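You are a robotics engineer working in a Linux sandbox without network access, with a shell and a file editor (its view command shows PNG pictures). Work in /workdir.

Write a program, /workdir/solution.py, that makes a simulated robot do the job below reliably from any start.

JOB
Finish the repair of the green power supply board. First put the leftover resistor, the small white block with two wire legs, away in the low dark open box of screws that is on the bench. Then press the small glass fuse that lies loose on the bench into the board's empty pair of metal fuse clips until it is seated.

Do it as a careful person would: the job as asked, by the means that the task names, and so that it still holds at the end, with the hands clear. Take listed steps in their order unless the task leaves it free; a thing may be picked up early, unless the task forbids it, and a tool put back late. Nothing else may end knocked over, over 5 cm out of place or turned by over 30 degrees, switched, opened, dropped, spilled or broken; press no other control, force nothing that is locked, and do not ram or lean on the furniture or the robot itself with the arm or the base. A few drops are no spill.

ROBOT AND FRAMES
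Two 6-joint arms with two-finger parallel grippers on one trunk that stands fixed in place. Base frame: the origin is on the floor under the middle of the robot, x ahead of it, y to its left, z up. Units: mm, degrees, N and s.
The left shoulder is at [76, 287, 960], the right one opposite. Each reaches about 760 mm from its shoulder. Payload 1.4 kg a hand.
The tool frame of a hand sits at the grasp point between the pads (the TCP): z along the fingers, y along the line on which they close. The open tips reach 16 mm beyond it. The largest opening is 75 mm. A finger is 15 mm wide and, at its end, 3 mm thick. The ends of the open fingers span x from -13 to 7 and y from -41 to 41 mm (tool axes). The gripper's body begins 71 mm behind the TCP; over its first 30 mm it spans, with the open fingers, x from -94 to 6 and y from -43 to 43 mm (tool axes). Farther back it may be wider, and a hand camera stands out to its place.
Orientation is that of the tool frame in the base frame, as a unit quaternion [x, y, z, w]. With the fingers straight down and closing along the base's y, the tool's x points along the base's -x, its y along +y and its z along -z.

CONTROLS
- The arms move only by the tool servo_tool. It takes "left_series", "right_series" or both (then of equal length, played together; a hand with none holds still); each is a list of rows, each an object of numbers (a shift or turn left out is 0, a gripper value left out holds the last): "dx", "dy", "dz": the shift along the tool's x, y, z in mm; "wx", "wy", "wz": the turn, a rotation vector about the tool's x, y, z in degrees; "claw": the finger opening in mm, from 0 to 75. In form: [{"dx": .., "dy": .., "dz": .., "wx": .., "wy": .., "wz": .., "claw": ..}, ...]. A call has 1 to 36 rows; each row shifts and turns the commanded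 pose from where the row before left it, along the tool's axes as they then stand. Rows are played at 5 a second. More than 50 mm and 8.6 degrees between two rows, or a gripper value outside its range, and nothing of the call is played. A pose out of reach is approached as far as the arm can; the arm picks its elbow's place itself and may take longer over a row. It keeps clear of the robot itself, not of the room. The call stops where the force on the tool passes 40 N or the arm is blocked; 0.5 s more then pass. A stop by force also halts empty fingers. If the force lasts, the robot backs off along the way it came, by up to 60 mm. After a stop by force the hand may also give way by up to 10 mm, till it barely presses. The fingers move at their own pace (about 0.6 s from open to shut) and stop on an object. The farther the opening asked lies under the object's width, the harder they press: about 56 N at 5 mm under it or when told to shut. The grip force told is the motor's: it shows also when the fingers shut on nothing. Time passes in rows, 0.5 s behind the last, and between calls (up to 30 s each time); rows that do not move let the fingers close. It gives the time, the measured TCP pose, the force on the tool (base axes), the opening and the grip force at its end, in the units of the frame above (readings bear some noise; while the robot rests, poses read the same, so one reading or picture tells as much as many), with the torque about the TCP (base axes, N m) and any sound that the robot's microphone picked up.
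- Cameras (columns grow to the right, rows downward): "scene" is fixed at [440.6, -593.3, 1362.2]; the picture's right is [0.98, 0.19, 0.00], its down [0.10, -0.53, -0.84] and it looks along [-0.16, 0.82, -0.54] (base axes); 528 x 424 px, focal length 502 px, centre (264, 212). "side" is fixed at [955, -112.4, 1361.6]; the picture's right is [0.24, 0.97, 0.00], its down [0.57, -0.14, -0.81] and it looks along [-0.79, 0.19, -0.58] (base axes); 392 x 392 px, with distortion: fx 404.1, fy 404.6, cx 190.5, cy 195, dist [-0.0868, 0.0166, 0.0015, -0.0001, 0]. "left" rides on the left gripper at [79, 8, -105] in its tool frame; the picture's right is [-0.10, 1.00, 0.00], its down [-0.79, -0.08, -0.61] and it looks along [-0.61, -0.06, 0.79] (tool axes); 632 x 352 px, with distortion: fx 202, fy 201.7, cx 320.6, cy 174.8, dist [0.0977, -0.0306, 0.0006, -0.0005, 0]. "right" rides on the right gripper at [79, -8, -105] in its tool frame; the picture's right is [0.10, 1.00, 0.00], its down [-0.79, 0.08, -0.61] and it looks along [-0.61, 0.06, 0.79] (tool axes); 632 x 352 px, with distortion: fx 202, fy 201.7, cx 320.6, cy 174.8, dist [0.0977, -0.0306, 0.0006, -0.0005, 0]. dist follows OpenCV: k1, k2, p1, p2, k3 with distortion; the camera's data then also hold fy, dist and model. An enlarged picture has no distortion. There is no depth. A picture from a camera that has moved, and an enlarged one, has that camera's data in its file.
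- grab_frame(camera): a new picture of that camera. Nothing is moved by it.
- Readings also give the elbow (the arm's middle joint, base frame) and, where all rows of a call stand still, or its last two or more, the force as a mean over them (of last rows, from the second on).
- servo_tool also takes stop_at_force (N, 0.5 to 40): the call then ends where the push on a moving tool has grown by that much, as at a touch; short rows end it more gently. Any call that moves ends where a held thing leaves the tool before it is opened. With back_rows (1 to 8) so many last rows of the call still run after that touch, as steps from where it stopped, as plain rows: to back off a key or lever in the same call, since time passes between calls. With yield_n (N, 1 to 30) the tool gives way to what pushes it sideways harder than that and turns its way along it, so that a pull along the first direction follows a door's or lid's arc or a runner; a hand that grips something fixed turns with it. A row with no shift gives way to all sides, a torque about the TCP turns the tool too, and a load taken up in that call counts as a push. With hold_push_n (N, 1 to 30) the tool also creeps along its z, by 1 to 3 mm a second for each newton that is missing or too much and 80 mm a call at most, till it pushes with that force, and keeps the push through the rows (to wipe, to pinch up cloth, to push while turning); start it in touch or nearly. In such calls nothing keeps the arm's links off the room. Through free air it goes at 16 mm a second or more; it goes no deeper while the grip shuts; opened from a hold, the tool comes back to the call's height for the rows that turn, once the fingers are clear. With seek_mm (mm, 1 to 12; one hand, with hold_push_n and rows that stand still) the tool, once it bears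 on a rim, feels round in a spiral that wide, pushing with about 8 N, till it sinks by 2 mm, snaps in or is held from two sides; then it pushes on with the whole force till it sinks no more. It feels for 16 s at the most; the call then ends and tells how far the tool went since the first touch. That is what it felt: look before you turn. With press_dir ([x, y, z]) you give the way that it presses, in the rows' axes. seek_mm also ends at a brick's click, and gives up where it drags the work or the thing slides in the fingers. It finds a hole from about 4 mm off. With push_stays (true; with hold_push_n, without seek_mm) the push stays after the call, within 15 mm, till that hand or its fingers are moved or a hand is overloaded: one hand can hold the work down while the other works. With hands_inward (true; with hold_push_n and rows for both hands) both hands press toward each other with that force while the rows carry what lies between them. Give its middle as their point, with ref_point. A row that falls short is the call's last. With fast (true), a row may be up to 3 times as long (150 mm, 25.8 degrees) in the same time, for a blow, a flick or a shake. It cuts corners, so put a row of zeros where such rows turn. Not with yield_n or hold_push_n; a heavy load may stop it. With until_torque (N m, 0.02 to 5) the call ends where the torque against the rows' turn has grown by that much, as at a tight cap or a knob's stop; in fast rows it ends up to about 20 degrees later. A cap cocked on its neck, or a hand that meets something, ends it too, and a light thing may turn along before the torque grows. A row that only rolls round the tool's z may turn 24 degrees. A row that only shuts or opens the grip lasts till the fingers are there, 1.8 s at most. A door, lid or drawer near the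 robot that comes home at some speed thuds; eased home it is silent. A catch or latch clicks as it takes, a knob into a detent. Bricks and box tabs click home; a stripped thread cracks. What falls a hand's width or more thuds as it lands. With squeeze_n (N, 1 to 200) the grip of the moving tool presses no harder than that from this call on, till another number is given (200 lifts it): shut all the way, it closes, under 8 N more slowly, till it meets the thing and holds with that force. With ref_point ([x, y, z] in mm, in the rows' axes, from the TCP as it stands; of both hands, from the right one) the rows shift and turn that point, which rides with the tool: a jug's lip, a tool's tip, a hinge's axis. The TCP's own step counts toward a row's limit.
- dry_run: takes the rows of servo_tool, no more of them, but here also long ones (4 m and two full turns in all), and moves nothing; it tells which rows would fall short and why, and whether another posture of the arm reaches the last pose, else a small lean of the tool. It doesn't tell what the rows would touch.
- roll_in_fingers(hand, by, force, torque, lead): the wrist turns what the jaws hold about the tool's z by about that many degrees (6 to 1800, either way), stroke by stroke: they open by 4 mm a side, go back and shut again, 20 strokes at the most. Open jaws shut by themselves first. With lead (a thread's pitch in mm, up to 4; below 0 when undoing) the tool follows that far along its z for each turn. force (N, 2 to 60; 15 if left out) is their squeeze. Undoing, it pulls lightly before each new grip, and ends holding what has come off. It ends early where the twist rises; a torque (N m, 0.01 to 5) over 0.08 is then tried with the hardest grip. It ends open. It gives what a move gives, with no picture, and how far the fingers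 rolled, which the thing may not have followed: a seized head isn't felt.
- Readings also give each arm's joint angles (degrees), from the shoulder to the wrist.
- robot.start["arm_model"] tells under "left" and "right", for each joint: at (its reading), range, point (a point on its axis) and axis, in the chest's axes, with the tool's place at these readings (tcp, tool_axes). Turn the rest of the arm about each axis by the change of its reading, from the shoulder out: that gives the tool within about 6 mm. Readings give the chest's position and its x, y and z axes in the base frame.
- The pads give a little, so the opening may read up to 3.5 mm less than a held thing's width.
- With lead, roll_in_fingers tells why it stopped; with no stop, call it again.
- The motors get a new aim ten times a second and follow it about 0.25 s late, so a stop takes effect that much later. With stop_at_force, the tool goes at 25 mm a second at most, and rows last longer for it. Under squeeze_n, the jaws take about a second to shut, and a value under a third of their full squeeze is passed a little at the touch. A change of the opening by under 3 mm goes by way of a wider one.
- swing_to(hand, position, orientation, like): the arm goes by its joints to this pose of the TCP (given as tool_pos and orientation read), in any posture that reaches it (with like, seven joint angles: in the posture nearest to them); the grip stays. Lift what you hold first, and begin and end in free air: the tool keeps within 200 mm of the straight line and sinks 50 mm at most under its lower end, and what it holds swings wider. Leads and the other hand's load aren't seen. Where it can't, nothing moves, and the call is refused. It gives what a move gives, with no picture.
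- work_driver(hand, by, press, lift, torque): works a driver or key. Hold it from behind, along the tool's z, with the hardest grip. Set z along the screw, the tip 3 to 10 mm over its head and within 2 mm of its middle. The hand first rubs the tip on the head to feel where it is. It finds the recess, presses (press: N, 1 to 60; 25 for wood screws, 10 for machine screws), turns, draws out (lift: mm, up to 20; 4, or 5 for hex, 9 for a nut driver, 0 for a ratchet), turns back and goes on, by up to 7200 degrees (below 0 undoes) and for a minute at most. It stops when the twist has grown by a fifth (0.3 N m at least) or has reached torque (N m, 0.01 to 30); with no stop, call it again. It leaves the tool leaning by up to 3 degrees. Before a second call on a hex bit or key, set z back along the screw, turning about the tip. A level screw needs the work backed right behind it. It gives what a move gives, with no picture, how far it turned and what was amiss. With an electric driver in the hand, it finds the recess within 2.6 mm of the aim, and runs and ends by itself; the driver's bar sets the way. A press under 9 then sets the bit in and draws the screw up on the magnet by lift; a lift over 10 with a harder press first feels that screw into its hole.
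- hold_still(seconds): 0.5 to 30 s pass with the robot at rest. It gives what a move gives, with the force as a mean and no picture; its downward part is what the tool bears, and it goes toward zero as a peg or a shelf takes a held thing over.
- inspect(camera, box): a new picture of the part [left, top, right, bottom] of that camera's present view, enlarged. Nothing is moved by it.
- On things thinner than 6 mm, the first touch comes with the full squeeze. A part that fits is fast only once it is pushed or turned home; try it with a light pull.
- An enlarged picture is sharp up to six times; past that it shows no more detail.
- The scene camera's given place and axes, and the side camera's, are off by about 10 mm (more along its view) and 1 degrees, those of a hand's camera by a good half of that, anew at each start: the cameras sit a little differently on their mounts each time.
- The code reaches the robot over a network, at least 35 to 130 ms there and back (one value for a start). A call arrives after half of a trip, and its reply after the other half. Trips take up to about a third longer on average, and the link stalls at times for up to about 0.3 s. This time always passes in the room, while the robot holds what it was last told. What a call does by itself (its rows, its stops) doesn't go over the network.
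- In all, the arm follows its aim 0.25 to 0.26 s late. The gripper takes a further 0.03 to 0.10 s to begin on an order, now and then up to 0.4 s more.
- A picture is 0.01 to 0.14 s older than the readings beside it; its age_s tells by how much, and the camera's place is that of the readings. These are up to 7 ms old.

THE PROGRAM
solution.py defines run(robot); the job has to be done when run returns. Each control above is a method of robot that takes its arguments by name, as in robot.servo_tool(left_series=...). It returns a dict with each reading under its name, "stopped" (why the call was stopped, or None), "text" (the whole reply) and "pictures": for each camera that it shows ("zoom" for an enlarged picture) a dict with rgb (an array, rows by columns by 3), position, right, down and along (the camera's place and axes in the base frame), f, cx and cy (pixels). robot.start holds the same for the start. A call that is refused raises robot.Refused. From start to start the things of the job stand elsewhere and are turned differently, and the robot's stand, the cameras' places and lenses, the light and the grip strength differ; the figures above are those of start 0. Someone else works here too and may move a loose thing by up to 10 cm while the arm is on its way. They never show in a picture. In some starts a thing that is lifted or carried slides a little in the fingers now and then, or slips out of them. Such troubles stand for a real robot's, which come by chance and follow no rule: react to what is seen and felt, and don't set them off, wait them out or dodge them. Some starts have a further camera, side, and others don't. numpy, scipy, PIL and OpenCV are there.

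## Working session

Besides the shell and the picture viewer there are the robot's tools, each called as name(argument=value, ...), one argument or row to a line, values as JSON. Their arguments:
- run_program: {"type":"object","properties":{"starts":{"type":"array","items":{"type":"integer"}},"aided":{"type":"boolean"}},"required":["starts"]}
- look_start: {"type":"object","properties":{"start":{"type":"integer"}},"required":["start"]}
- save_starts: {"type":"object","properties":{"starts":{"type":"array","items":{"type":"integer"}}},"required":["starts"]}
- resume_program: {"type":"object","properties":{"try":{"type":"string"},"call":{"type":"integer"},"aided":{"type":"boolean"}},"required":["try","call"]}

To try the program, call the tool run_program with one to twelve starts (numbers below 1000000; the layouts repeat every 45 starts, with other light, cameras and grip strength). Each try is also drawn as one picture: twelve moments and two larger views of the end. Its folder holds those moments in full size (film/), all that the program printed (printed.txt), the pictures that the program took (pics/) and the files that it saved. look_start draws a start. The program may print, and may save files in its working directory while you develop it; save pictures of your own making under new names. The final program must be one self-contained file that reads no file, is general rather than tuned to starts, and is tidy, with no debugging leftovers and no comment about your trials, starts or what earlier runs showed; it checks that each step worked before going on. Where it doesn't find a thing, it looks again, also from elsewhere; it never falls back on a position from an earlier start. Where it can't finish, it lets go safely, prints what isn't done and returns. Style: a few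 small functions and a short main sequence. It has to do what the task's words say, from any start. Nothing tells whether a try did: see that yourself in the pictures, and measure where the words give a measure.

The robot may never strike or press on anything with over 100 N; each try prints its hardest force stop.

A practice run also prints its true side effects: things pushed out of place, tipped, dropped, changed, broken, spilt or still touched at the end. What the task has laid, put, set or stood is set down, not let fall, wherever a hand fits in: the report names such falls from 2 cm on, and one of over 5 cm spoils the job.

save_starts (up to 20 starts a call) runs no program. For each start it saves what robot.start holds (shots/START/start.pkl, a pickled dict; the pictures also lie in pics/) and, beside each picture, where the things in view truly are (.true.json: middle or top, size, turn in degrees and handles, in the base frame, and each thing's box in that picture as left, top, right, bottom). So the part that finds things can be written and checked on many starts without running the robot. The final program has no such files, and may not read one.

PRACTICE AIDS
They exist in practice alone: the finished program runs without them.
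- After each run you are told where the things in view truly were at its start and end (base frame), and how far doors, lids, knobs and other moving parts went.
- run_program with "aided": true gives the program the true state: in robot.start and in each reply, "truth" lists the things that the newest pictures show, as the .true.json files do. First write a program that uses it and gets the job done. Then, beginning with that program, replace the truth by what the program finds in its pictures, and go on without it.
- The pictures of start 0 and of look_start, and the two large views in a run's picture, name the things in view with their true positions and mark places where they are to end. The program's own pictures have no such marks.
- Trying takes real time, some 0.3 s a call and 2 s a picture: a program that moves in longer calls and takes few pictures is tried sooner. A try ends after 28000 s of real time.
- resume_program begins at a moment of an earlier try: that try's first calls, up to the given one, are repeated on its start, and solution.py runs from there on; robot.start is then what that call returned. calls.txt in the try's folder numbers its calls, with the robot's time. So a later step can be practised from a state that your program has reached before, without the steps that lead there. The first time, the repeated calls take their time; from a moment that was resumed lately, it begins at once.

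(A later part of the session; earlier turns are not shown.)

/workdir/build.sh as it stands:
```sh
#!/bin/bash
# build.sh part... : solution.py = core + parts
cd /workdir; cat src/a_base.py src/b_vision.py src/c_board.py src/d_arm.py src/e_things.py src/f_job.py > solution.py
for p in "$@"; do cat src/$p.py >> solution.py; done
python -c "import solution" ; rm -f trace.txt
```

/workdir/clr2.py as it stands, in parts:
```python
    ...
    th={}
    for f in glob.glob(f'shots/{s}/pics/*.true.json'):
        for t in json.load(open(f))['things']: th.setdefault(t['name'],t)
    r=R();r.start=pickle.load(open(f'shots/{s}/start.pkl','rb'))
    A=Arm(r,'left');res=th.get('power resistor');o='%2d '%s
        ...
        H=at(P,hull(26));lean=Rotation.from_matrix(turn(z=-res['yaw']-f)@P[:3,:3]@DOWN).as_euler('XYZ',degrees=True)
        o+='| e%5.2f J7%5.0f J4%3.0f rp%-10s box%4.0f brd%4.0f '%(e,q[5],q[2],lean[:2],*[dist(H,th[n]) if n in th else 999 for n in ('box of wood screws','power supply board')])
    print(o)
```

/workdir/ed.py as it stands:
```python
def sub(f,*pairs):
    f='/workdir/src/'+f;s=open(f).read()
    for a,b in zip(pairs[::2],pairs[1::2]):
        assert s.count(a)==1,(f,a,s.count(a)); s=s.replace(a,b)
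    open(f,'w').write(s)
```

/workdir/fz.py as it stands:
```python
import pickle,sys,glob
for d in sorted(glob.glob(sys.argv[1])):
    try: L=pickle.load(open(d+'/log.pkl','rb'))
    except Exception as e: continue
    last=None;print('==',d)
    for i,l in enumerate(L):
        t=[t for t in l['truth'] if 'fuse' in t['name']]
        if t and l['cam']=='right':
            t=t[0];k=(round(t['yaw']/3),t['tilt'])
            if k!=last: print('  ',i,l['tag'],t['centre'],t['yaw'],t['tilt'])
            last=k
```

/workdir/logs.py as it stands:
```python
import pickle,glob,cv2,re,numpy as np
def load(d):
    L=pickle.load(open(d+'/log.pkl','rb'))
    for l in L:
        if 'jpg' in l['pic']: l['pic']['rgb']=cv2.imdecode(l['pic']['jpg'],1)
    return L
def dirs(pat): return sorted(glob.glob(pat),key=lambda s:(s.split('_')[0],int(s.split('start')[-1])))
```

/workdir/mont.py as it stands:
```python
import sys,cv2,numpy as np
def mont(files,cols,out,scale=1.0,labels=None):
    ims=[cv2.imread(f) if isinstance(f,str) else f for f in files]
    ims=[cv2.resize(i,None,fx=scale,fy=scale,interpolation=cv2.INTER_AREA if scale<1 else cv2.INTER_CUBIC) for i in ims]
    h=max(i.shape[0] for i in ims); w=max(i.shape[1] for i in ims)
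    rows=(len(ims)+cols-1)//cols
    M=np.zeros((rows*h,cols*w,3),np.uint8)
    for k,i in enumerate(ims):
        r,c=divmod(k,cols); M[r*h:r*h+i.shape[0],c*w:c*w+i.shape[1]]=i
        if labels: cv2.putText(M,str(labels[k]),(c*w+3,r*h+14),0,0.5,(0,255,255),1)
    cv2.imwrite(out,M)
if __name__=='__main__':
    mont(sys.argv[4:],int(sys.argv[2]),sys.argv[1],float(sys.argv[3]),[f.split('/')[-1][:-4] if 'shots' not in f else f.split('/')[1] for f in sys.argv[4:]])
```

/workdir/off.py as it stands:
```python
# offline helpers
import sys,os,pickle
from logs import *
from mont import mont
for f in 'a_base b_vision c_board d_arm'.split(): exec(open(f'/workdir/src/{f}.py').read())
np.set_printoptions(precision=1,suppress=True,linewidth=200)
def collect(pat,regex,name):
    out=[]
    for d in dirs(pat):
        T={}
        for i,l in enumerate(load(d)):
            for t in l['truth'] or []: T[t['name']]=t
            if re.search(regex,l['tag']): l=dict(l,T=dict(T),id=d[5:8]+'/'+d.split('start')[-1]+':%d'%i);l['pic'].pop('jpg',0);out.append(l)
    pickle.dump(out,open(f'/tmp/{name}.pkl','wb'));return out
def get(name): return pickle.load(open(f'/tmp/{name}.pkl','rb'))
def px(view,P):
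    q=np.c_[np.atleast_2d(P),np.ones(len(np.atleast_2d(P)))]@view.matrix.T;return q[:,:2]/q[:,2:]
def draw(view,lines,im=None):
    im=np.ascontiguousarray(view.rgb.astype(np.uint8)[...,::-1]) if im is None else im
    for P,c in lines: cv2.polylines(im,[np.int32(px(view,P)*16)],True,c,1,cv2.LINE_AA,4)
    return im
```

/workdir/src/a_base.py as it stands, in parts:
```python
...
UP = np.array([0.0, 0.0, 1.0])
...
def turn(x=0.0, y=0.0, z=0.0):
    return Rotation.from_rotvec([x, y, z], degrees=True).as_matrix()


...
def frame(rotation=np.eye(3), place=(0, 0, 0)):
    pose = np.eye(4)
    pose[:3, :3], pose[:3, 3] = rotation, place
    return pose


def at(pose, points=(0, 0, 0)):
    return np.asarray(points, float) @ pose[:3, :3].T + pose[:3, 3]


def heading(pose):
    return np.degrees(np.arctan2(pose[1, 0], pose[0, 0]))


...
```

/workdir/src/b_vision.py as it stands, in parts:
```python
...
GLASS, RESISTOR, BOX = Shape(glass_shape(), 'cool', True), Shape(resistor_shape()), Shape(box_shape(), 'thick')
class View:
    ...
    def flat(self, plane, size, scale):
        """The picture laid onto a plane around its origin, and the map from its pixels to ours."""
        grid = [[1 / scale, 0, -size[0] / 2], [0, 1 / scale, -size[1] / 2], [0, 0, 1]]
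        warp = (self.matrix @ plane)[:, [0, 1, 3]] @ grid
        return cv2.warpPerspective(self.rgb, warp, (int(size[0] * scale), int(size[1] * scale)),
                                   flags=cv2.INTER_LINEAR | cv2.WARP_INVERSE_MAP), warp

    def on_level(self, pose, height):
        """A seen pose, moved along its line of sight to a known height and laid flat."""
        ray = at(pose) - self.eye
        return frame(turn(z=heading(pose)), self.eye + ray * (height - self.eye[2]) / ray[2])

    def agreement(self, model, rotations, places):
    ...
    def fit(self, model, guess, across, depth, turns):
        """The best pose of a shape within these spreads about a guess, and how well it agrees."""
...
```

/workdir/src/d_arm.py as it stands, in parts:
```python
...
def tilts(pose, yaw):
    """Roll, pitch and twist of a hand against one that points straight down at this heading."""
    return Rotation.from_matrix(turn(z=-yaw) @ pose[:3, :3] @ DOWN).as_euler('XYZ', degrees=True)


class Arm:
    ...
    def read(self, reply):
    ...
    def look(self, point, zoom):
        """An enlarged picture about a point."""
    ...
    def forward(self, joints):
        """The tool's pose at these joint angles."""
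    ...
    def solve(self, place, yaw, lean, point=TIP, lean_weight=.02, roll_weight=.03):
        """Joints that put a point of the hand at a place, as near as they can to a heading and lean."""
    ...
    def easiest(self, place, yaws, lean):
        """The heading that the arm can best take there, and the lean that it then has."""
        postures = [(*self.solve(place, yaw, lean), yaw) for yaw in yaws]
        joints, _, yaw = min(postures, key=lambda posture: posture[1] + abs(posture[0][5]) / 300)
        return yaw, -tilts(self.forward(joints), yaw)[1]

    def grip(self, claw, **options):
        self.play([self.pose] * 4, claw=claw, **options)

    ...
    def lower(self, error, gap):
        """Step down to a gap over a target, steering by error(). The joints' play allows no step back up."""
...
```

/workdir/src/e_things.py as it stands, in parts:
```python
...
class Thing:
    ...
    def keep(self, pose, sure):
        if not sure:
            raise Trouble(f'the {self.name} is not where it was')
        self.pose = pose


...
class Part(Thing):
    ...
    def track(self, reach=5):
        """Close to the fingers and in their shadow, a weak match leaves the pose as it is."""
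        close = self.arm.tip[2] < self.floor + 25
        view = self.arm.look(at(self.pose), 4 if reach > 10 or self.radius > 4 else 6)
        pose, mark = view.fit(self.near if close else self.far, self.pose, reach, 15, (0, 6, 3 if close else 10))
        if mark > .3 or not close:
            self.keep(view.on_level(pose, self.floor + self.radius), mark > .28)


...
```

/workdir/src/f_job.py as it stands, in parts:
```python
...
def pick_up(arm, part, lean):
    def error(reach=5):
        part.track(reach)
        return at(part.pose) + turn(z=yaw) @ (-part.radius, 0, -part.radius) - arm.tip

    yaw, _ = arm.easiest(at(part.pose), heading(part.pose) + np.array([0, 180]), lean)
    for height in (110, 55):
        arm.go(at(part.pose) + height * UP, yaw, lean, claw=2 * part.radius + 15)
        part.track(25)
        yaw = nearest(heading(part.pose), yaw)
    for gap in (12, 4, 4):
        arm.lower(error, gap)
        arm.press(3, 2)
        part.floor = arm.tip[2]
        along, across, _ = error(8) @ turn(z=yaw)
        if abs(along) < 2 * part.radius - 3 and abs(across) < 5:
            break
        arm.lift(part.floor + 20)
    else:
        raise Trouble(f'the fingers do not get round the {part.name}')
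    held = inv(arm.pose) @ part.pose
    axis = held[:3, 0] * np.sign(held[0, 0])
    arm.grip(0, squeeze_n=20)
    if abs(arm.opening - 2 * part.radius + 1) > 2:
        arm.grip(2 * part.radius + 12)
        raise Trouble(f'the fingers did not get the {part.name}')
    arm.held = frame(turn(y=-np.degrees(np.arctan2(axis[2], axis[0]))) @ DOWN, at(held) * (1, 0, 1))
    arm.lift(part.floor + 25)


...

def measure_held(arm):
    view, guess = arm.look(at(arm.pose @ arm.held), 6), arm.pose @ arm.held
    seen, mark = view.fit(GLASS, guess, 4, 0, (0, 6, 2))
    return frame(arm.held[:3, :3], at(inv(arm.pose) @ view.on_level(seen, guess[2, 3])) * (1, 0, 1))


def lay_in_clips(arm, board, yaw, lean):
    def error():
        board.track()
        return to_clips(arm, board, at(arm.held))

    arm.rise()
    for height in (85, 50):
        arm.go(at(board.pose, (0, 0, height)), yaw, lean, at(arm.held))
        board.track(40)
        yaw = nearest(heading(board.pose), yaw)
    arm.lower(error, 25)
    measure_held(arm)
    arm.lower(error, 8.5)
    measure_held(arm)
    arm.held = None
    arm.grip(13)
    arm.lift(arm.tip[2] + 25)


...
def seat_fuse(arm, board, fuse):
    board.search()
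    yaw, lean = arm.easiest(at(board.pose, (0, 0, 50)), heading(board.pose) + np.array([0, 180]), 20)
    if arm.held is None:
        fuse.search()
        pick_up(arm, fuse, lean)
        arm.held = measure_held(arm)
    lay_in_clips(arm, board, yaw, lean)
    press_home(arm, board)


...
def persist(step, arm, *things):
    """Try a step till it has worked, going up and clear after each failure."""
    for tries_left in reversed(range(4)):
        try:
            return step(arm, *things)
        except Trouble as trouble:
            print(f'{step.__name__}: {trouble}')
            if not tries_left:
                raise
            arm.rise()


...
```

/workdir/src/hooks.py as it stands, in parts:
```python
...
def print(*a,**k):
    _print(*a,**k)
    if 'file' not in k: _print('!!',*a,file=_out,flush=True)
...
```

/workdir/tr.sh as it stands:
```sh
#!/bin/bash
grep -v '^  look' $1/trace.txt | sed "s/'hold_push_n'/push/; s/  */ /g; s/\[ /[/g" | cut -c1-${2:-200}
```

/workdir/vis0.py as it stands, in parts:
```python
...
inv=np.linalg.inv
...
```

```bash
cd /workdir
cat > reach.py <<'E'
exec(open('off.py').read())
import json
class R: pass
for s in range(40):
    th={}
    for f in glob.glob(f'shots/{s}/pics/*.true.json'):
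        for t in json.load(open(f))['things']: th[t['name']]=t
    r=R();r.start=pickle.load(open(f'shots/{s}/start.pkl','rb'));A=Arm(r,'right');Lf=Arm(r,'left')
    b=th['power supply board'];c=np.array(b['centre'],float);yaw=b['yaw']
    # clips from truth: start 2 board (485,24,32deg) -> fuse (521,-5)
    off=turn(z=-32)@np.array([36,-29,0.]);p=c+turn(z=yaw)@off;p[2]=815
    o='%2d clips %s yaw %4d'%(s,p[:2].round(),yaw)
    for h in (8,50):
        y,lean=A.easiest(p+h*UP,yaw+np.array([0,180]),20);j,e=A.solve(p+h*UP,y,20)
        o+=' | y%4d tilts %s J %s'%(y,tilts(A.forward(j),y).round(),j.round() if h==8 else '')
    print(o.replace('  ',' '))
print(A.model['range'])
E
python reach.py
```

```text
 0 clips [499. -53.] yaw  40 | y 40 tilts [ -0. -20. -0.] J [ 29. 49. 67. 44. 86. -10.] | y 40 tilts [ 0. -20. -0.] J 
 1 clips [631. -35.] yaw  55 | y 55 tilts [ -4. -37.  0.] J [ 23. 73. 25. 48. 74. -29.] | y 55 tilts [ -5. -39.  0.] J 
 2 clips [521. -5.] yaw  32 | y 32 tilts [ 0. -20. -0.] J [33. 63. 41. 56. 90. 1.] | y 32 tilts [ 0. -21. -0.] J 
 3 clips [452. 58.] yaw 146 | y 326 tilts [ 4. -22. -0.] J [ 44. 62. 42. 68. 110. 77.] | y 326 tilts [ 4. -22. -0.] J 
 4 clips [ 466. -120.] yaw -23 | y -23 tilts [ -1. -18.  0.] J [ 25. 39. 84. 46. 104. 46.] | y -23 tilts [ -0. -19.  0.] J 
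 5 clips [455. -42.] yaw -18 | y -18 tilts [ -0. -19.  0.] J [ 34. 45. 73. 50. 105. 51.] | y -18 tilts [ -0. -20.  0.] J 
 6 clips [476. 86.] yaw 163 | y 343 tilts [ 5. -26. -0.] J [ 45. 66. 35. 62. 111. 60.] | y 343 tilts [ 7. -28. -0.] J 
 7 clips [510. 21.] yaw 112 | y 112 tilts [ -7. -23.  0.] J [ 34. 63. 39. 65. 69. -78.] | y 112 tilts [ -8. -23.  0.] J 
 8 clips [506. -34.] yaw -89 | y 91 tilts [ -0. -20.  0.] J [ 29. 59. 47. 64. 72. -60.] | y 91 tilts [ -1. -21.  0.] J 
 9 clips [414. -14.] yaw -94 | y 86 tilts [ 0. -19. -0.] J [ 38. 41. 81. 46. 75. -47.] | y 86 tilts [ -0. -20. -0.] J 
10 clips [420. 17.] yaw -128 | y 52 tilts [ 0. -19. -0.] J [ 41. 43. 76. 41. 86. -10.] | y 52 tilts [ 0. -20.  0.] J 
11 clips [345. -33.] yaw -54 | y 126 tilts [ -0. -20. -0.] J [ 41. 31. 97. 51. 70. -85.] | y 126 tilts [ 1. -20. -0.] J 
12 clips [574. -14.] yaw  95 | y 95 tilts [-10. -28.  0.] J [ 26. 68. 32. 60. 67. -67.] | y 95 tilts [-12. -30.  0.] J 
13 clips [413. -80.] yaw -91 | y 89 tilts [ 0. -20. -0.] J [ 30. 33. 93. 43. 73. -57.] | y 89 tilts [ 0. -20.  0.] J 
14 clips [ 416. -102.] yaw -17 | y -17 tilts [ -0. -20.  0.] J [ 31. 30. 99. 38. 105. 46.] | y -17 tilts [ -0. -20.  0.] J 
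15 clips [484. -21.] yaw -10 | y -10 tilts [ -0. -20.  0.] J [ 34. 53. 60. 53. 104. 43.] | y -10 tilts [ 0. -20. -0.] J 
16 clips [442.  7.] yaw -103 | y 77 tilts [ 0. -20. -0.] J [ 38. 47. 70. 47. 77. -38.] | y 77 tilts [ 0. -20. -0.] J 
17 clips [479. 29.] yaw -158 | y 22 tilts [ 0. -20. -0.] J [39. 57. 51. 52. 96. 16.] | y 22 tilts [ 0. -20. -0.] J 
18 clips [447. -25.] yaw 170 | y 350 tilts [ -1. -19.  0.] J [ 36. 45. 73. 49. 104. 45.] | y 350 tilts [ -0. -20.  0.] J 
19 clips [536. -98.] yaw  -8 | y -8 tilts [ -0. -20.  0.] J [ 24. 54. 58. 51. 100. 30.] | y -8 tilts [ 0. -20.  0.] J 
20 clips [444. 49.] yaw -177 | y  3 tilts [ -0. -20. -0.] J [ 43. 55. 55. 54. 103. 39.] | y  3 tilts [ 0. -20.  0.] J 
21 clips [497. -19.] yaw  70 | y 70 tilts [ -0. -20.  0.] J [ 32. 55. 54. 54. 78. -37.] | y 70 tilts [ -0. -20.  0.] J 
22 clips [441. -71.] yaw -140 | y 40 tilts [ 0. -19. -0.] J [31. 36. 90. 35. 87. -9.] | y 40 tilts [ 0. -20.  0.] J 
23 clips [562.  7.] yaw  80 | y 80 tilts [ -5. -29.  0.] J [ 29. 69. 30. 58. 71. -48.] | y 80 tilts [ -6. -32.  0.] J 
24 clips [456.  5.] yaw -167 | y 13 tilts [ -0. -20. -0.] J [38. 48. 68. 46. 98. 24.] | y 13 tilts [ -0. -20. -0.] J 
25 clips [599. -41.] yaw  92 | y 92 tilts [-12. -29.  0.] J [ 23. 69. 30. 59. 67. -68.] | y 92 tilts [-14. -31.  0.] J 
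26 clips [ 471. -100.] yaw  19 | y 19 tilts [ -0. -19.  0.] J [26. 38. 85. 37. 92. 7.] | y 19 tilts [ -0. -20. -0.] J 
27 clips [403. -96.] yaw -17 | y -17 tilts [ -0. -20.  0.] J [ 32. 28. 101. 38. 105. 48.] | y -17 tilts [ -0. -20.  0.] J 
28 clips [ 592. -100.] yaw  -9 | y -9 tilts [ 1. -25. -0.] J [ 22. 66. 35. 57. 101. 29.] | y -9 tilts [ 2. -26. -0.] J 
29 clips [477. -13.] yaw -173 | y  7 tilts [ -0. -20.  0.] J [35. 50. 64. 48. 99. 27.] | y  7 tilts [ -0. -20.  0.] J 
30 clips [448. -47.] yaw  83 | y 83 tilts [ 0. -19. -0.] J [ 32. 42. 78. 48. 75. -50.] | y 83 tilts [ 0. -20. -0.] J 
31 clips [ 451. -134.] yaw -73 | y 107 tilts [ 1. -20. -0.] J [ 21. 39. 83. 58. 70. -86.] | y 107 tilts [ 0. -20.  0.] J 
32 clips [421. -23.] yaw -108 | y 72 tilts [ 0. -18. -0.] J [ 37. 40. 82. 43. 79. -34.] | y 72 tilts [ 0. -19. -0.] J 
33 clips [543. -63.] yaw  64 | y 64 tilts [ -0. -21.  0.] J [ 25. 61. 43. 59. 77. -37.] | y 64 tilts [ -1. -22.  0.] J 
34 clips [555. 33.] yaw 107 | y 107 tilts [-13. -27.  0.] J [ 32. 72. 24. 64. 67. -75.] | y 107 tilts [-16. -28.  0.] J 
35 clips [516. -15.] yaw -139 | y 41 tilts [ -0. -20. -0.] J [32. 59. 48. 53. 87. -9.] | y 41 tilts [ -0. -20.  0.] J 
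36 clips [466. -73.] yaw -84 | y 96 tilts [ 0. -20. -0.] J [ 28. 45. 73. 55. 72. -67.] | y 96 tilts [ 0. -20. -0.] J 
37 clips [419. -13.] yaw -125 | y 55 tilts [ 0. -18. -0.] J [ 38. 40. 82. 41. 85. -16.] | y 55 tilts [ 0. -20.  0.] J 
38 clips [515. -52.] yaw  -7 | y -7 tilts [ 0. -20.  0.] J [ 30. 55. 56. 53. 102. 35.] | y -7 tilts [ -0. -20.  0.] J 
39 clips [399. -24.] yaw -155 | y 25 tilts [ -0. -19. -0.] J [40. 34. 92. 35. 95. 14.] | y 25 tilts [ -0. -19.  0.] J 
[[-148.  173.]
 [ -88.  118.]
 [   0.    0.]
 [   2.  175.]
 [ -88.   88.]
 [   2.  178.]
 [-118.  118.]]
```

```bash
cd /workdir; cat > reach2.py <<'E'
exec(open('off.py').read())
class R: pass
for s,p,yaw in [(1,(631,-35),55),(12,(574,-14),95),(23,(562,7),80),(25,(599,-41),92),(34,(555,33),107),(7,(510,21),112),(6,(476,86),163)]:
    r=R();r.start=pickle.load(open(f'shots/{s}/start.pkl','rb'));A=Arm(r,'right');p=np.r_[p,815.]
    o='%2d'%s
    for rw in (.03,.05,.08,.2):
        for y in (yaw if yaw<130 else yaw-180,):
            j,e=A.solve(p+30*UP,y,20,roll_weight=rw);o+=' | %s e%.1f J4 %.0f'%(tilts(A.forward(j),y).round()[:2],e,j[2])
    print(o)
    A=Arm(r,'left');o='   left'
    for y in (yaw,yaw-180):
        j,e=A.solve(p+30*UP,y,20,roll_weight=.05);o+=' | %s e%.1f J %s'%(tilts(A.forward(j),y).round(),e,j.round())
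    print(o)
E
python reach2.py; ./tr.sh runs/021_start1 200 | grep -A45 "measure_held\|t7[89]" | sed -n 1,50p
```

```text
 1 | [ -5. -38.] e0.4 J4 24 | [ -2. -39.] e0.4 J4 23 | [ -1. -40.] e0.4 J4 21 | [ -0. -40.] e0.4 J4 25
   left | [-31. -21.   0.] e1.5 J [ 32.  78.  14.  56. 110.  87.] | [ 31. -10.  -0.] e1.6 J [ 32.  78.  14.  58.  78. -93.]
12 | [-11. -29.] e0.4 J4 28 | [ -8. -37.] e0.5 J4 27 | [ -4. -44.] e0.6 J4 18 | [ -1. -54.] e0.7 J4 18
   left | [-32.  37.  -0.] e2.0 J [ 21.  47.  92.  -3.  69. 113.] | [  5. -40.  -0.] e0.5 J [ 26.  68.  30.  55.  59. -53.]
23 | [ -6. -31.] e0.3 J4 33 | [ -3. -34.] e0.3 J4 31 | [ -1. -35.] e0.3 J4 27 | [ -0. -36.] e0.3 J4 27
   left | [-11.   1.   0.] e0.7 J [ 26.  70.  24.  75.  92. 106.] | [  9. -34.  -0.] e0.5 J [ 25.  67.  30.  65.  59. -72.]
25 | [-13. -30.] e0.4 J4 30 | [ -9. -39.] e0.6 J4 24 | [ -6. -48.] e0.7 J4 21 | [ -1. -62.] e0.9 J4 15
   left | [-26.  35.  -0.] e1.8 J [ 22.  56.  69.  17.  68. 113.] | [  9. -50.  -0.] e0.7 J [ 25.  71.  28.  46.  50. -55.]
34 | [-15. -27.] e0.5 J4 29 | [-13. -34.] e0.7 J4 23 | [-11. -42.] e1.0 J4 22 | [-10. -57.] e2.1 J4 14
   left | [ 19.  27. -12.] e12.5 J [ 14.  76.  22.  83.  57. 113.] | [  1. -26.  -0.] e0.1 J [ 26.  67.  27.  66.  72. -44.]
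 7 | [ -7. -23.] e0.2 J4 32 | [ -6. -26.] e0.3 J4 25 | [ -5. -31.] e0.4 J4 22 | [ -3. -43.] e0.8 J4 14
   left | [ 37.  28. -17.] e17.7 J [ 14.  72.  38.  83.  46. 113.] | [  0. -20.  -0.] e0.0 J [ 31.  58.  44.  61.  78. -35.]
 6 | [  6. -27.] e0.2 J4 36 | [  3. -30.] e0.3 J4 24 | [  2. -34.] e0.3 J4 31 | [  0. -36.] e0.3 J4 28
   left | [-85.  29.  15.] e16.1 J [  51.   67.   79.   83.  173. -113.] | [  0. -19.   0.] e0.0 J [28. 39. 78. 43. 93. 10.]
t78.6 r rise.lift.shift d [0. 0. 49.2] got [1.8 -0.4 49.2] tip [485.7 -190.1 855. ] F [-2.9 0.1 -2. ] w 4.2 
t79.7 r rise.go.travel d [0.5 0.5 45.1] got [-0.7 -0.9 45.2] tip [484.5 -191.3 900.1] F [-2.3 -0.4 -1.6] w 4.2 
t81.5 r lay_in_clips.go.travel d [135.7 129.6 -11.8] got [134.3 128.4 -1.8] tip [622.9 -63. 898.7] F [-10.2 -4.3 0.1] w 4.2 
 #47 BOARD 22 [626. -33.8 811.6] yaw 52.2 tip [-25.8 -10.2 87.8] tilts [-5.5 -40.9 -0.7] fuse [-14.1 -10.1 90.7] [-0.1 4.6]
t82.6 r lay_in_clips.go.travel d [-1. 18.2 -39.9] got [2. 17.2 -38.2] tip [624.6 -45.3 860.8] F [-12.4 -4.5 -0.6] w 4.2 
 #48 BOARD 18 [627. -34.1 811.7] yaw 52.2 tip [-10.4 -1.6 49.3] tilts [-4. -39.7 -0.1] fuse [1.4 -1.5 51.9] [0.2 3.3]
 #49 BOARD 19 [626.9 -34. 811.7] yaw 52.2 tip [-10.4 -1.6 49.2] tilts [-4. -39.7 -0.1] fuse [1.4 -1.4 51.9] [0.2 3.3]
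t83.6 r lay_in_clips.lower.shift d [-1.2 -0.1 -6.7] got [0.1 0.3 -11.3] tip [624.8 -43.9 849.7] F [3.4 0.8 -0.4] w 4.2 
 #50 BOARD 17 [627.2 -34. 811.9] yaw 52.2 tip [-9.2 -1.5 37.6] tilts [-4.1 -39.8 -0.1] fuse [2.6 -1.3 40.3] [0.2 3.4]
t84.5 r lay_in_clips.lower.shift d [-1.6 -0.7 -3.8] got [-2.1 -1.7 -7.3] tip [622.8 -44.8 842.3] F [10.3 3.2 0.7] w 4.2 
 #51 BOARD 16 [628.1 -34.4 812.3] yaw 52.2 tip [-11.1 -0.2 30.1] tilts [-3.8 -39.4 -0.1] fuse [0.7 -0.1 32.7] [0.1 3. ]
t85.4 r lay_in_clips.lower.shift d [-0.3 -0.3 -3. ] got [-2.5 -1.5 -8. ] tip [620.5 -45.5 834.5] F [6.9 0.9 -0.6] w 4.2 
 #52 BOARD 15 [628.3 -34.8 812.4] yaw 52.2 tip [-13. 1.2 22.3] tilts [-3.5 -39. -0. ] fuse [-1.2 1.3 24.8] [0.2 2.6]
 #53 BARE_FUSE 0.27 [630.7 -37.9 836.3] yaw 50.2 moved [2.8 -2.5 -0.9] tool [-3. -3.7 22.1]
 #54 BOARD 14 [628.4 -34.7 812.3] yaw 52.2 tip [-13.1 1.2 22.4] tilts [-3.5 -39. 0. ] fuse [-1.3 1.3 24.8] [0.2 2.6]
t86.5 r lay_in_clips.lower.shift d [1.1 0.1 -4.1] got [1.4 -0.1 -0.5] tip [622.2 -44.8 834.5] F [-2.8 -2.1 0.7] w 4.2 
 #55 BOARD 15 [628. -34.7 811.8] yaw 52.2 tip [-11.4 0.1 22.9] tilts [-3.7 -39.4 0. ] fuse [0.4 0.3 25.5] [0.2 3. ]
t87.4 r lay_in_clips.lower.shift d [-0. -0.3 -4.2] got [-0.2 -1.1 -4.3] tip [622. -45.2 830.6] F [5.8 2.1 0.5] w 4.2 
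 #56 BOARD 12 [628.5 -35.3 812.1] yaw 52.2 tip [-11.7 0.4 18.6] tilts [-3.7 -39.4 -0. ] fuse [0.1 0.5 21.1] [0.2 3. ]
t88.2 r lay_in_clips.lower.shift d [0.2 -0.2 -3.2] got [1.4 0.3 -0.1] tip [623.5 -44.4 830.8] F [4.7 1.2 -0.7] w 4.2 
 #57 BOARD 11 [628.4 -35. 811.9] yaw 52.2 tip [-10.3 -0.6 19. ] tilts [-4. -39.7 -0.1] fuse [1.5 -0.4 21.6] [0.2 3.3]
t89.2 r lay_in_clips.lower.shift d [-0.7 -0.5 -3.3] got [-0.4 -1.3 -3.7] tip [623.2 -45.2 827.3] F [11.9 4.7 0.4] w 4.2 
 #58 BOARD 12 [628.7 -35.5 812.1] yaw 52.2 tip [-10.8 -0.2 14.9] tilts [-3.9 -39.7 -0. ] fuse [1. -0. 17.5] [0.2 3.3]
t90.1 r lay_in_clips.lower.shift d [-0.4 -0.5 -3. ] got [1. 0.3 -3.6] tip [624.3 -44. 823.6] F [10. 3. -0.3] w 4.2 
 #59 BOARD 9 [629. -35.1 812. ] yaw 52.2 tip [-9.2 -1. 11.4] tilts [-4.3 -40.2 -0.1] fuse [2.6 -0.8 14.1] [0.2 3.8]
!! seat_fuse: the board is not where it was
t91.2 r rise.lift.shift d [0. 0. 31.5] got [-3.4 -2.4 21.3] tip [620.9 -45.7 844.8] F [-2.6 -0.8 -2.3] w 4.2 
t91.9 r rise.lift.shift d [0. 0. 10.2] got [-0.6 -1. 9.1] tip [620.3 -46.7 853.9] F [1.7 0.9 -2.5] w 4.2 
t93.0 r rise.go.travel d [-0.7 -0.7 45.8] got [0.4 0.8 48. ] tip [621.5 -45.3 902.2] F [-5.1 -2.2 -2.9] w 4.2 
t95.3 r search.go.travel d [-156.9 38.3 68.6] got [-156.1 39.2 75. ] tip [460.8 -9. 976.4] F [-2.6 -2.7 -2. ] w 4.2 
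 #61 BOARD 15 [623.8 -46.5 807.6] yaw 51.4 tip [-74.1 155.9 163.2] tilts [-15.7 -15.8 -54.1] fuse [-66.5 146.6 162.1] [-42.8 -14.3]
t97.9 r lay_in_clips.go.travel d [153.7 -50.1 -87.5] got [152.2 -51.8 -76.2] tip [618.1 -58.4 901.3] F [-9.3 -2.8 -1. ] w 4.2 
 #62 BOARD 20 [626. -36.1 811.2] yaw 52.0 tip [-23.5 -2.3 90.3] tilts [-6.2 -41.2 -1.8] fuse [-11.8 -2.3 93.2] [-1. 4.9]
t99.0 r lay_in_clips.go.travel d [3.7 11.5 -42.7] got [4.8 7.9 -48.2] tip [622.7 -50.2 853.2] F [4.7 2.4 0. ] w 4.2 
 #63 BOARD 19 [627.4 -34.2 812.3] yaw 52.2 tip [-15.6 -3.8 40.9] tilts [-3.9 -38.8 -0.8] fuse [-3.8 -3.8 43.3] [-0.5 2.4]
 #64 BOARD 20 [627.4 -34.2 812.1] yaw 52.2 tip [-15.6 -3.7 40.8] tilts [-3.9 -38.8 -0.8] fuse [-3.8 -3.7 43.3] [-0.5 2.4]
t100.0 r lay_in_clips.lower.shift d [-0.4 3.2 -4.6] got [0.2 4.1 -0.4] tip [623.3 -45.5 852.6] F [-2.4 -1.8 1.9] w 4.2 
 #65 BOARD 19 [626.7 -34. 811.6] yaw 52.1 tip [-11.3 -1.6 41.4] tilts [-3.9 -39.3 -0.3] fuse [0.5 -1.5 43.9] [-0.1 2.9]
t100.9 r lay_in_clips.lower.shift d [-0.9 0.3 -4.7] got [-2.9 -1.4 -11.7] tip [620.3 -46.3 841.3] F [1.8 0.7 2.3] w 4.2 
 #66 BOARD 14 [627.6 -33.9 811.8] yaw 52.2 tip [-13.8 0.4 29.6] tilts [-3.5 -38.6 -0.3] fuse [-2. 0.5 32. ] [-0.1 2.2]
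t101.8 r lay_in_clips.lower.shift d [1. 0.8 -3. ] got [0.2 -0.6 -0.1] tip [620.8 -45.8 841.5] F [-5.6 -2.2 0.1] w 4.2 
 #67 BOARD 14 [627.7 -34.3 811.7] yaw 52.2 tip [-13. 0.5 29.7] tilts [-3.5 -38.8 -0.2] fuse [-1.2 0.6 32.2] [-0. 2.4]
t102.8 r lay_in_clips.lower.shift d [0.7 0.4 -3. ] got [1.6 -0.5 -1.5] tip [622.6 -45.4 840.3] F [4.1 0.5 0.5] w 4.2 
 #68 BOARD 16 [628.2 -34.2 812.1] yaw 52.2 tip [-11.7 -0.4 28.6] tilts [-3.7 -39. -0.2] fuse [0.1 -0.3 31.1] [-0. 2.6]
t103.7 r lay_in_clips.lower.shift d [-0.2 0. -3. ] got [1. -0.2 -1. ] tip [624. -44.4 839.9] F [-1.4 -1.5 1.5] w 4.2 
 #69 BOARD 14 [627.5 -34.3 811.5] yaw 52.2 tip [-10. -1.5 28.7] tilts [-3.9 -39.3 -0.3] fuse [1.8 -1.3 31.3] [-0. 2.9]
t104.6 r lay_in_clips.lower.shift d [-1.3 -0.4 -3. ] got [-2.4 -1.2 -8.8] tip [621.7 -44.9 831.5] F [1.4 0.7 1. ] w 4.2 
```

```bash
cd /workdir; grep -h -o "STOP .*" runs/0*/trace.txt | cut -c1-260 | sed 's/[0-9]\+/N/g' | sort | uniq -c | sort -rn | head; grep -h "STOP" runs/02*/trace.txt | cut -c1-330 | head -5
```

```text
      1 STOP stopped in row N (left hand): the arm was blocked (hand on something outside); the commanded pose is now the measured one stops so far: N stopped in row N (left hand): the arm was blocked (hand on something outside); the commanded pose is now the measured
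t121.9 l lay_in_box.lower.shift d [-3.   7.9 -7. ] got [ 6.7 -0.7 10.4] tip [489.8 -37.9 870.8] F [ 0.6 -0.5  0.5] w 8.8  STOP stopped in row 1 (left hand): the arm was blocked (hand on something outside); the commanded pose is now the measured one stops so far: 1 stopped in row 1 (left hand): the arm was blocked (hand on someth
```

```bash
cd /workdir; grep -h -i "reach" runs/0*/trace.txt runs/0*/printed.txt | cut -c1-420 | head -6; cat runs/021_start{1,6,7}/printed.txt | cut -c1-250
```

```text
  play t137.7 r 1 d [-5.3  2.   6.8] got [ 1.7  1.6 13.3] tip [518.3 -30.  931.8] F [-1.1 -0.5 -0.3] w 20.1 None   right hand out of reach, approached as far as the arm can: row 1 (row 1: the arm can't take that pose from this posture; short by 6.0 mm and 2.0 degrees)
  play t138.4 r 1 d [14.6  2.9 -7.5] got [ 0.5 -0.1 -0.6] tip [518.7 -30.1 931.2] F [-0.6 -0.3  0.8] w 20.1 None   right hand out of reach, approached as far as the arm can: row 1 (row 1: the arm can't take that pose from this posture; short by 15.0 mm and 1.0 degrees)
  play t139.2 r 1 d [ 1.  -3.8  4.4] got [-1.2 -1.6 -3.2] tip [517.4 -31.9 928.1] F [ 1.3 -0.1  0.3] w 20.1 None   right hand out of reach, approached as far as the arm can: row 1 (row 1: the arm can't take that pose from this posture; short by 5.0 mm and 2.0 degrees)
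  play t144.7 r 1 d [-5.9  1.8  4.8] got [-1.6 -0.4  1.8] tip [518.3 -31.2 933.9] F [2.4 0.5 0.3] w 20.2 None   right hand out of reach, approached as far as the arm can: row 1 (row 1: the arm can't take that pose from this posture; short by 5.0 mm and 2.0 degrees)
  play t145.5 r 1 d [14.6  3.1 -7.8] got [ 0.1 -0.2 -9. ] tip [518.2 -31.5 925. ] F [4.5 1.9 0.5] w 20.2 None   right hand out of reach, approached as far as the arm can: row 1 (row 1: the arm can't take that pose from this posture; short by 15.0 mm and 1.0 degrees)
  play t146.5 r 1 d [ 1.1 -3.6  5.4] got [ 0.1 -1.   7.5] tip [518.4 -32.5 932.5] F [-2.7 -2.3  0.7] w 20.2 None   right hand out of reach, approached as far as the arm can: row 1 (row 1: the arm can't take that pose from this posture; short by 5.0 mm and 2.0 degrees)
seat_fuse: the board is not where it was
seat_fuse: the board is not where it was
seat_fuse: the board is not where it was
seat_fuse: the board is not where it was
Not done: the board is not where it was
put_away_resistor: the resistor is not where it was
put_away_resistor: the resistor is not where it was
put_away_resistor: the resistor is not where it was
put_away_resistor: the resistor does not go down into the box
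Not done: the resistor does not go down into the box
put_away_resistor: the resistor does not go down into the box
put_away_resistor: the resistor does not go down into the box
put_away_resistor: the resistor does not go down into the box
put_away_resistor: the resistor does not go down into the box
Not done: the resistor does not go down into the box
```

```bash
cd /workdir; ./tr.sh runs/023_start2 210 | grep -v "BOARD" | cut -c1-200 | head -40; sed -n 1,60p src/x4.py | cut -c1-200 | head -30
```

```text
t151.3 r d [2. -3.4 -0.5] got [1.6 -2.2 -2.3] tip [515.4 -6.2 835. ] F [-6.9 -3.2 0.3] w 4.1 
([519.0, -5.0, 839.0], -147.0, 59)
t153.5 r d [-4. 6.8 -0.1] got [-3.7 7.7 1.4] tip [516.7 -6.2 836.8] F [5. 4.3 1.8] w 4.1 
([519.0, -3.0, 838.0], -147.0, 31)
t155.0 r d [-1.9 3.2 -1.5] got [-2.7 2.1 -2.1] tip [516.5 -7.7 836.5] F [-2.7 -3.5 0.8] w 4.1 
([519.0, -5.0, 836.0], -147.0, 16)
t156.1 r lower.shift d [1.4 -0.6 -3.3] got [0.2 0.5 -2.7] tip [517.1 -7.5 834.1] F [-5.6 -5.5 -0.4] w 4.1 
([519.0, -4.0, 834.0], -147.0, 16)
t157.2 r lower.shift d [1.2 -0.8 -3. ] got [1.3 0.1 -2.8] tip [518.9 -7.8 831.5] F [-9.4 -9.4 -0.5] w 4.1 
([520.0, -4.0, 831.0], -147.0, 16)
t158.2 r lower.shift d [0.6 -1.2 -3. ] got [0.6 -0.3 -2.1] tip [519.5 -8.3 828.9] F [0.9 1.4 1.6] w 4.1 
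([520.0, -3.0, 829.0], -147.0, 16)
t159.4 r lower.shift d [0.3 -1.3 -3. ] got [-1.3 -1. -5.2] tip [518.6 -9.5 824.1] F [1.2 2.1 2.3] w 4.1 
([519.0, -4.0, 824.0], -147.0, 16)
t160.5 r lower.shift d [1. -0.7 -3. ] got [1. -0.6 -1.5] tip [519.9 -10.4 822.8] F [2.3 1.8 2.2] w 4.1 
([521.0, -5.0, 823.0], -146.0, 16)
t162.2 r grip d [0. 0. 0.] got [-0. -0.4 -1.1] tip [520.4 -11. 822.3] F [1. 0.9 -0.1] w 13.1 
t163.3 r lift.shift d [0. 0. 25.] got [-0.5 -1.1 19.5] tip [519.8 -12.2 841.9] F [-8.8 -7.5 -0.6] w 13.1 
t164.2 r lift.shift d [0. 0. 8.] got [1.3 1.7 10. ] tip [521.2 -10.4 851.8] F [1.2 1.8 0.1] w 13.1 
 #9 GLASS 0.82 [522.2 -8.3 821.5] yaw 32.5 moved [-0.2 0.2 -0.2] tool [14.3 16.6 40.6]
FUSE at [-0.2 0.4 4.6] 0.82 ([521.0, -5.0, 819.0], -148.0, 45) snapped False
t166.6 r grip d [0. 0. 0.] got [-0.5 -0.2 -0. ] tip [520.8 -10.8 852. ] F [-2.2 -0.4 0.1] w 0.0 
([521.0, -5.0, 819.0], -148.0, 45)
t167.9 r lower.shift d [0.9 1.6 -6.5] got [0.2 1.8 -1.5] tip [521.2 -9.4 851. ] F [4.6 4.7 1.4] w 0.0 
([521.0, -5.0, 819.0], -148.0, 45)
t168.9 r lower.shift d [0.2 1.1 -6.1] got [0.3 1.5 -5.2] tip [522.1 -8.5 845.7] F [-0.6 -0.5 0.6] w 0.0 
([521.0, -5.0, 819.0], -148.0, 45)
t170.2 r lower.shift d [-0.4 0.6 -4.9] got [-0.2 0.4 -5. ] tip [522.6 -8.5 840.9] F [4.6 4.7 1.2] w 0.0 
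([521.0, -5.0, 819.0], -148.0, 45)
t171.3 r lower.shift d [-0.5 0.5 -3.6] got [-1.6 -0.2 -5.6] tip [520.9 -8.4 835.1] F [-0.4 -0.3 1.5] w 0.0 
([521.0, -5.0, 819.0], -148.0, 45)
t172.4 r lower.shift d [0.1 1. -3. ] got [-0.4 0.8 -2.4] tip [521.1 -7.6 833.1] F [-0.8 -1.4 0.8] w 0.0 
([521.0, -5.0, 819.0], -148.0, 45)
t173.4 r lower.shift d [-0.1 0.8 -3. ] got [-0.5 0.3 -3.4] tip [521. -7.7 829.8] F [-1. -1.1 1.7] w 0.0 
([521.0, -5.0, 819.0], -148.0, 45)
t174.5 r lower.shift d [-0.2 0.7 -3. ] got [-0.5 0.4 -4.6] tip [521.1 -7.3 825.9] F [-3.1 -3.2 1.5] w 0.0 
([521.0, -5.0, 819.0], -148.0, 45)
t177.4 r press d [0. 0. 0.] got [2.9 0.7 -2.6] tip [524.6 -6.8 823.8] F [2.9 2.6 4.4] w 0.0 {push: 3} 
 #19 GLASS 0.68 [521.5 -6.7 821.6] yaw 36.9 moved [0.1 0.9 0.5] tool [10.1 3. 16.1]
FUSE at [1.2 0.5 4.6] 0.68 ([523.0, -4.0, 819.0], -148.0, 46) snapped False
def calibrate(arm):
    out = 1 if arm.side == 'left' else -1
    for y in (430, 330, 500):
        arm.travel(arm.solve(np.array([410, out*y, 885.]), 0, 0)[0], claw=55)
        view = arm.look(at(arm.pose, TIP), 5)
        model = shape(finger_shape(arm.opening))
        tips, mark = view.fit(model, arm.pose @ frame(place=TIP), 16, 22, (0, 0, 2))
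        tips, mark = view.fit(model, tips, 1, 2, (0, 0, 1))
        say('cal', mark, at(inv(arm.pose)@tips)-TIP)
        if mark > .78:
            arm.mount = frame(place=TIP) @ inv(tips) @ view.camera
            return
    raise Trouble('cal')

def locate(arm, model, y):
    arm.travel(arm.solve(np.array([390, y, 970.]), 0, 10)[0], claw=75)
    wide = arm.look((440, y, BENCH), 2)
    height = BENCH + (2.6 if model is FUSE else 4.5)
    best=(None,0)
    for spot in spots(wide, height, lone_speck, 4):
        view = arm.look(spot, 6)
        thing, mark = view.fit(model, frame(place=spot), 9, 25, (0, 5, 90))
        say('cand', at(thing), heading(thing), mark)
        if mark>best[1]: best=(thing,mark)
        if mark > .45: break
    return best[0]

def board_find(arm):
    wide = arm.look((470, -40, BOARD_HEIGHT), 1.5)
    spot = spots(wide, BOARD_HEIGHT, green_patch, 1)[0]
```

```bash
cd /workdir; python - <<'E'
from ed import sub
sub('b_vision.py',
'''    def on_level(self, pose, height):
        """A seen pose, moved along its line of sight to a known height and laid flat."""
        ray = at(pose) - self.eye
        return frame(turn(z=heading(pose)), self.eye + ray * (height - self.eye[2]) / ray[2])
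''','''    def onto(self, plane, pose):
        """A seen pose, moved along its line of sight onto a known plane and laid flat; in the plane's axes."""
        eye, seen = at(inv(plane), self.eye), inv(plane) @ pose
        return frame(turn(z=heading(seen)), eye + (at(seen) - eye) * eye[2] / (eye[2] - seen[2, 3]))
''')
sub('e_things.py',
"            self.keep(view.on_level(pose, self.floor + self.radius), mark > .28)",
"            level = frame(place=(self.floor + self.radius) * UP)\n            self.keep(level @ view.onto(level, pose), mark > .28)")
sub('f_job.py',
"    arm.grip(0, squeeze_n=20)\n","    for squeeze in (4, 20):\n        arm.grip(0, squeeze_n=squeeze)\n",
"claw=2 * part.radius + 15","claw=2 * part.radius + 12",
"    for gap in (12, 4, 4):","    for gap in (9, 4, 4):",
"abs(across) < 5","abs(across) < 4",
'''    view, guess = arm.look(at(arm.pose @ arm.held), 6), arm.pose @ arm.held
    seen, mark = view.fit(GLASS, guess, 4, 0, (0, 6, 2))
    return frame(arm.held[:3, :3], at(inv(arm.pose) @ view.on_level(seen, guess[2, 3])) * (1, 0, 1))
''','''    view, guess = arm.look(at(arm.pose @ arm.held), 6), arm.pose @ arm.held
    seen, mark = view.fit(GLASS, guess, 4, 0, (0, 6, 2))
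    if mark > .45:
        arm.held = arm.held @ frame(place=at(view.onto(guess, seen)) * (1, 0, 0))
''',
'''    arm.lower(error, 25)
    measure_held(arm)
    arm.lower(error, 8.5)
    measure_held(arm)
''','''    arm.lower(error, 28)
    measure_held(arm)
    arm.lower(error, 8)
''',
"        arm.held = measure_held(arm)\n","        measure_held(arm)\n",
"pick_up(arm, fuse, lean)","pick_up(arm, fuse, min(lean, 24))",
"at(board.pose, (0, 0, 50)), heading(board.pose) + np.array([0, 180]), 20)","at(board.pose, (0, 0, 30)), heading(board.pose) + np.array([0, 180]), 20)",
"reversed(range(4))","reversed(range(5))")
E
./build.sh hooks
```

```text
(no output)
```

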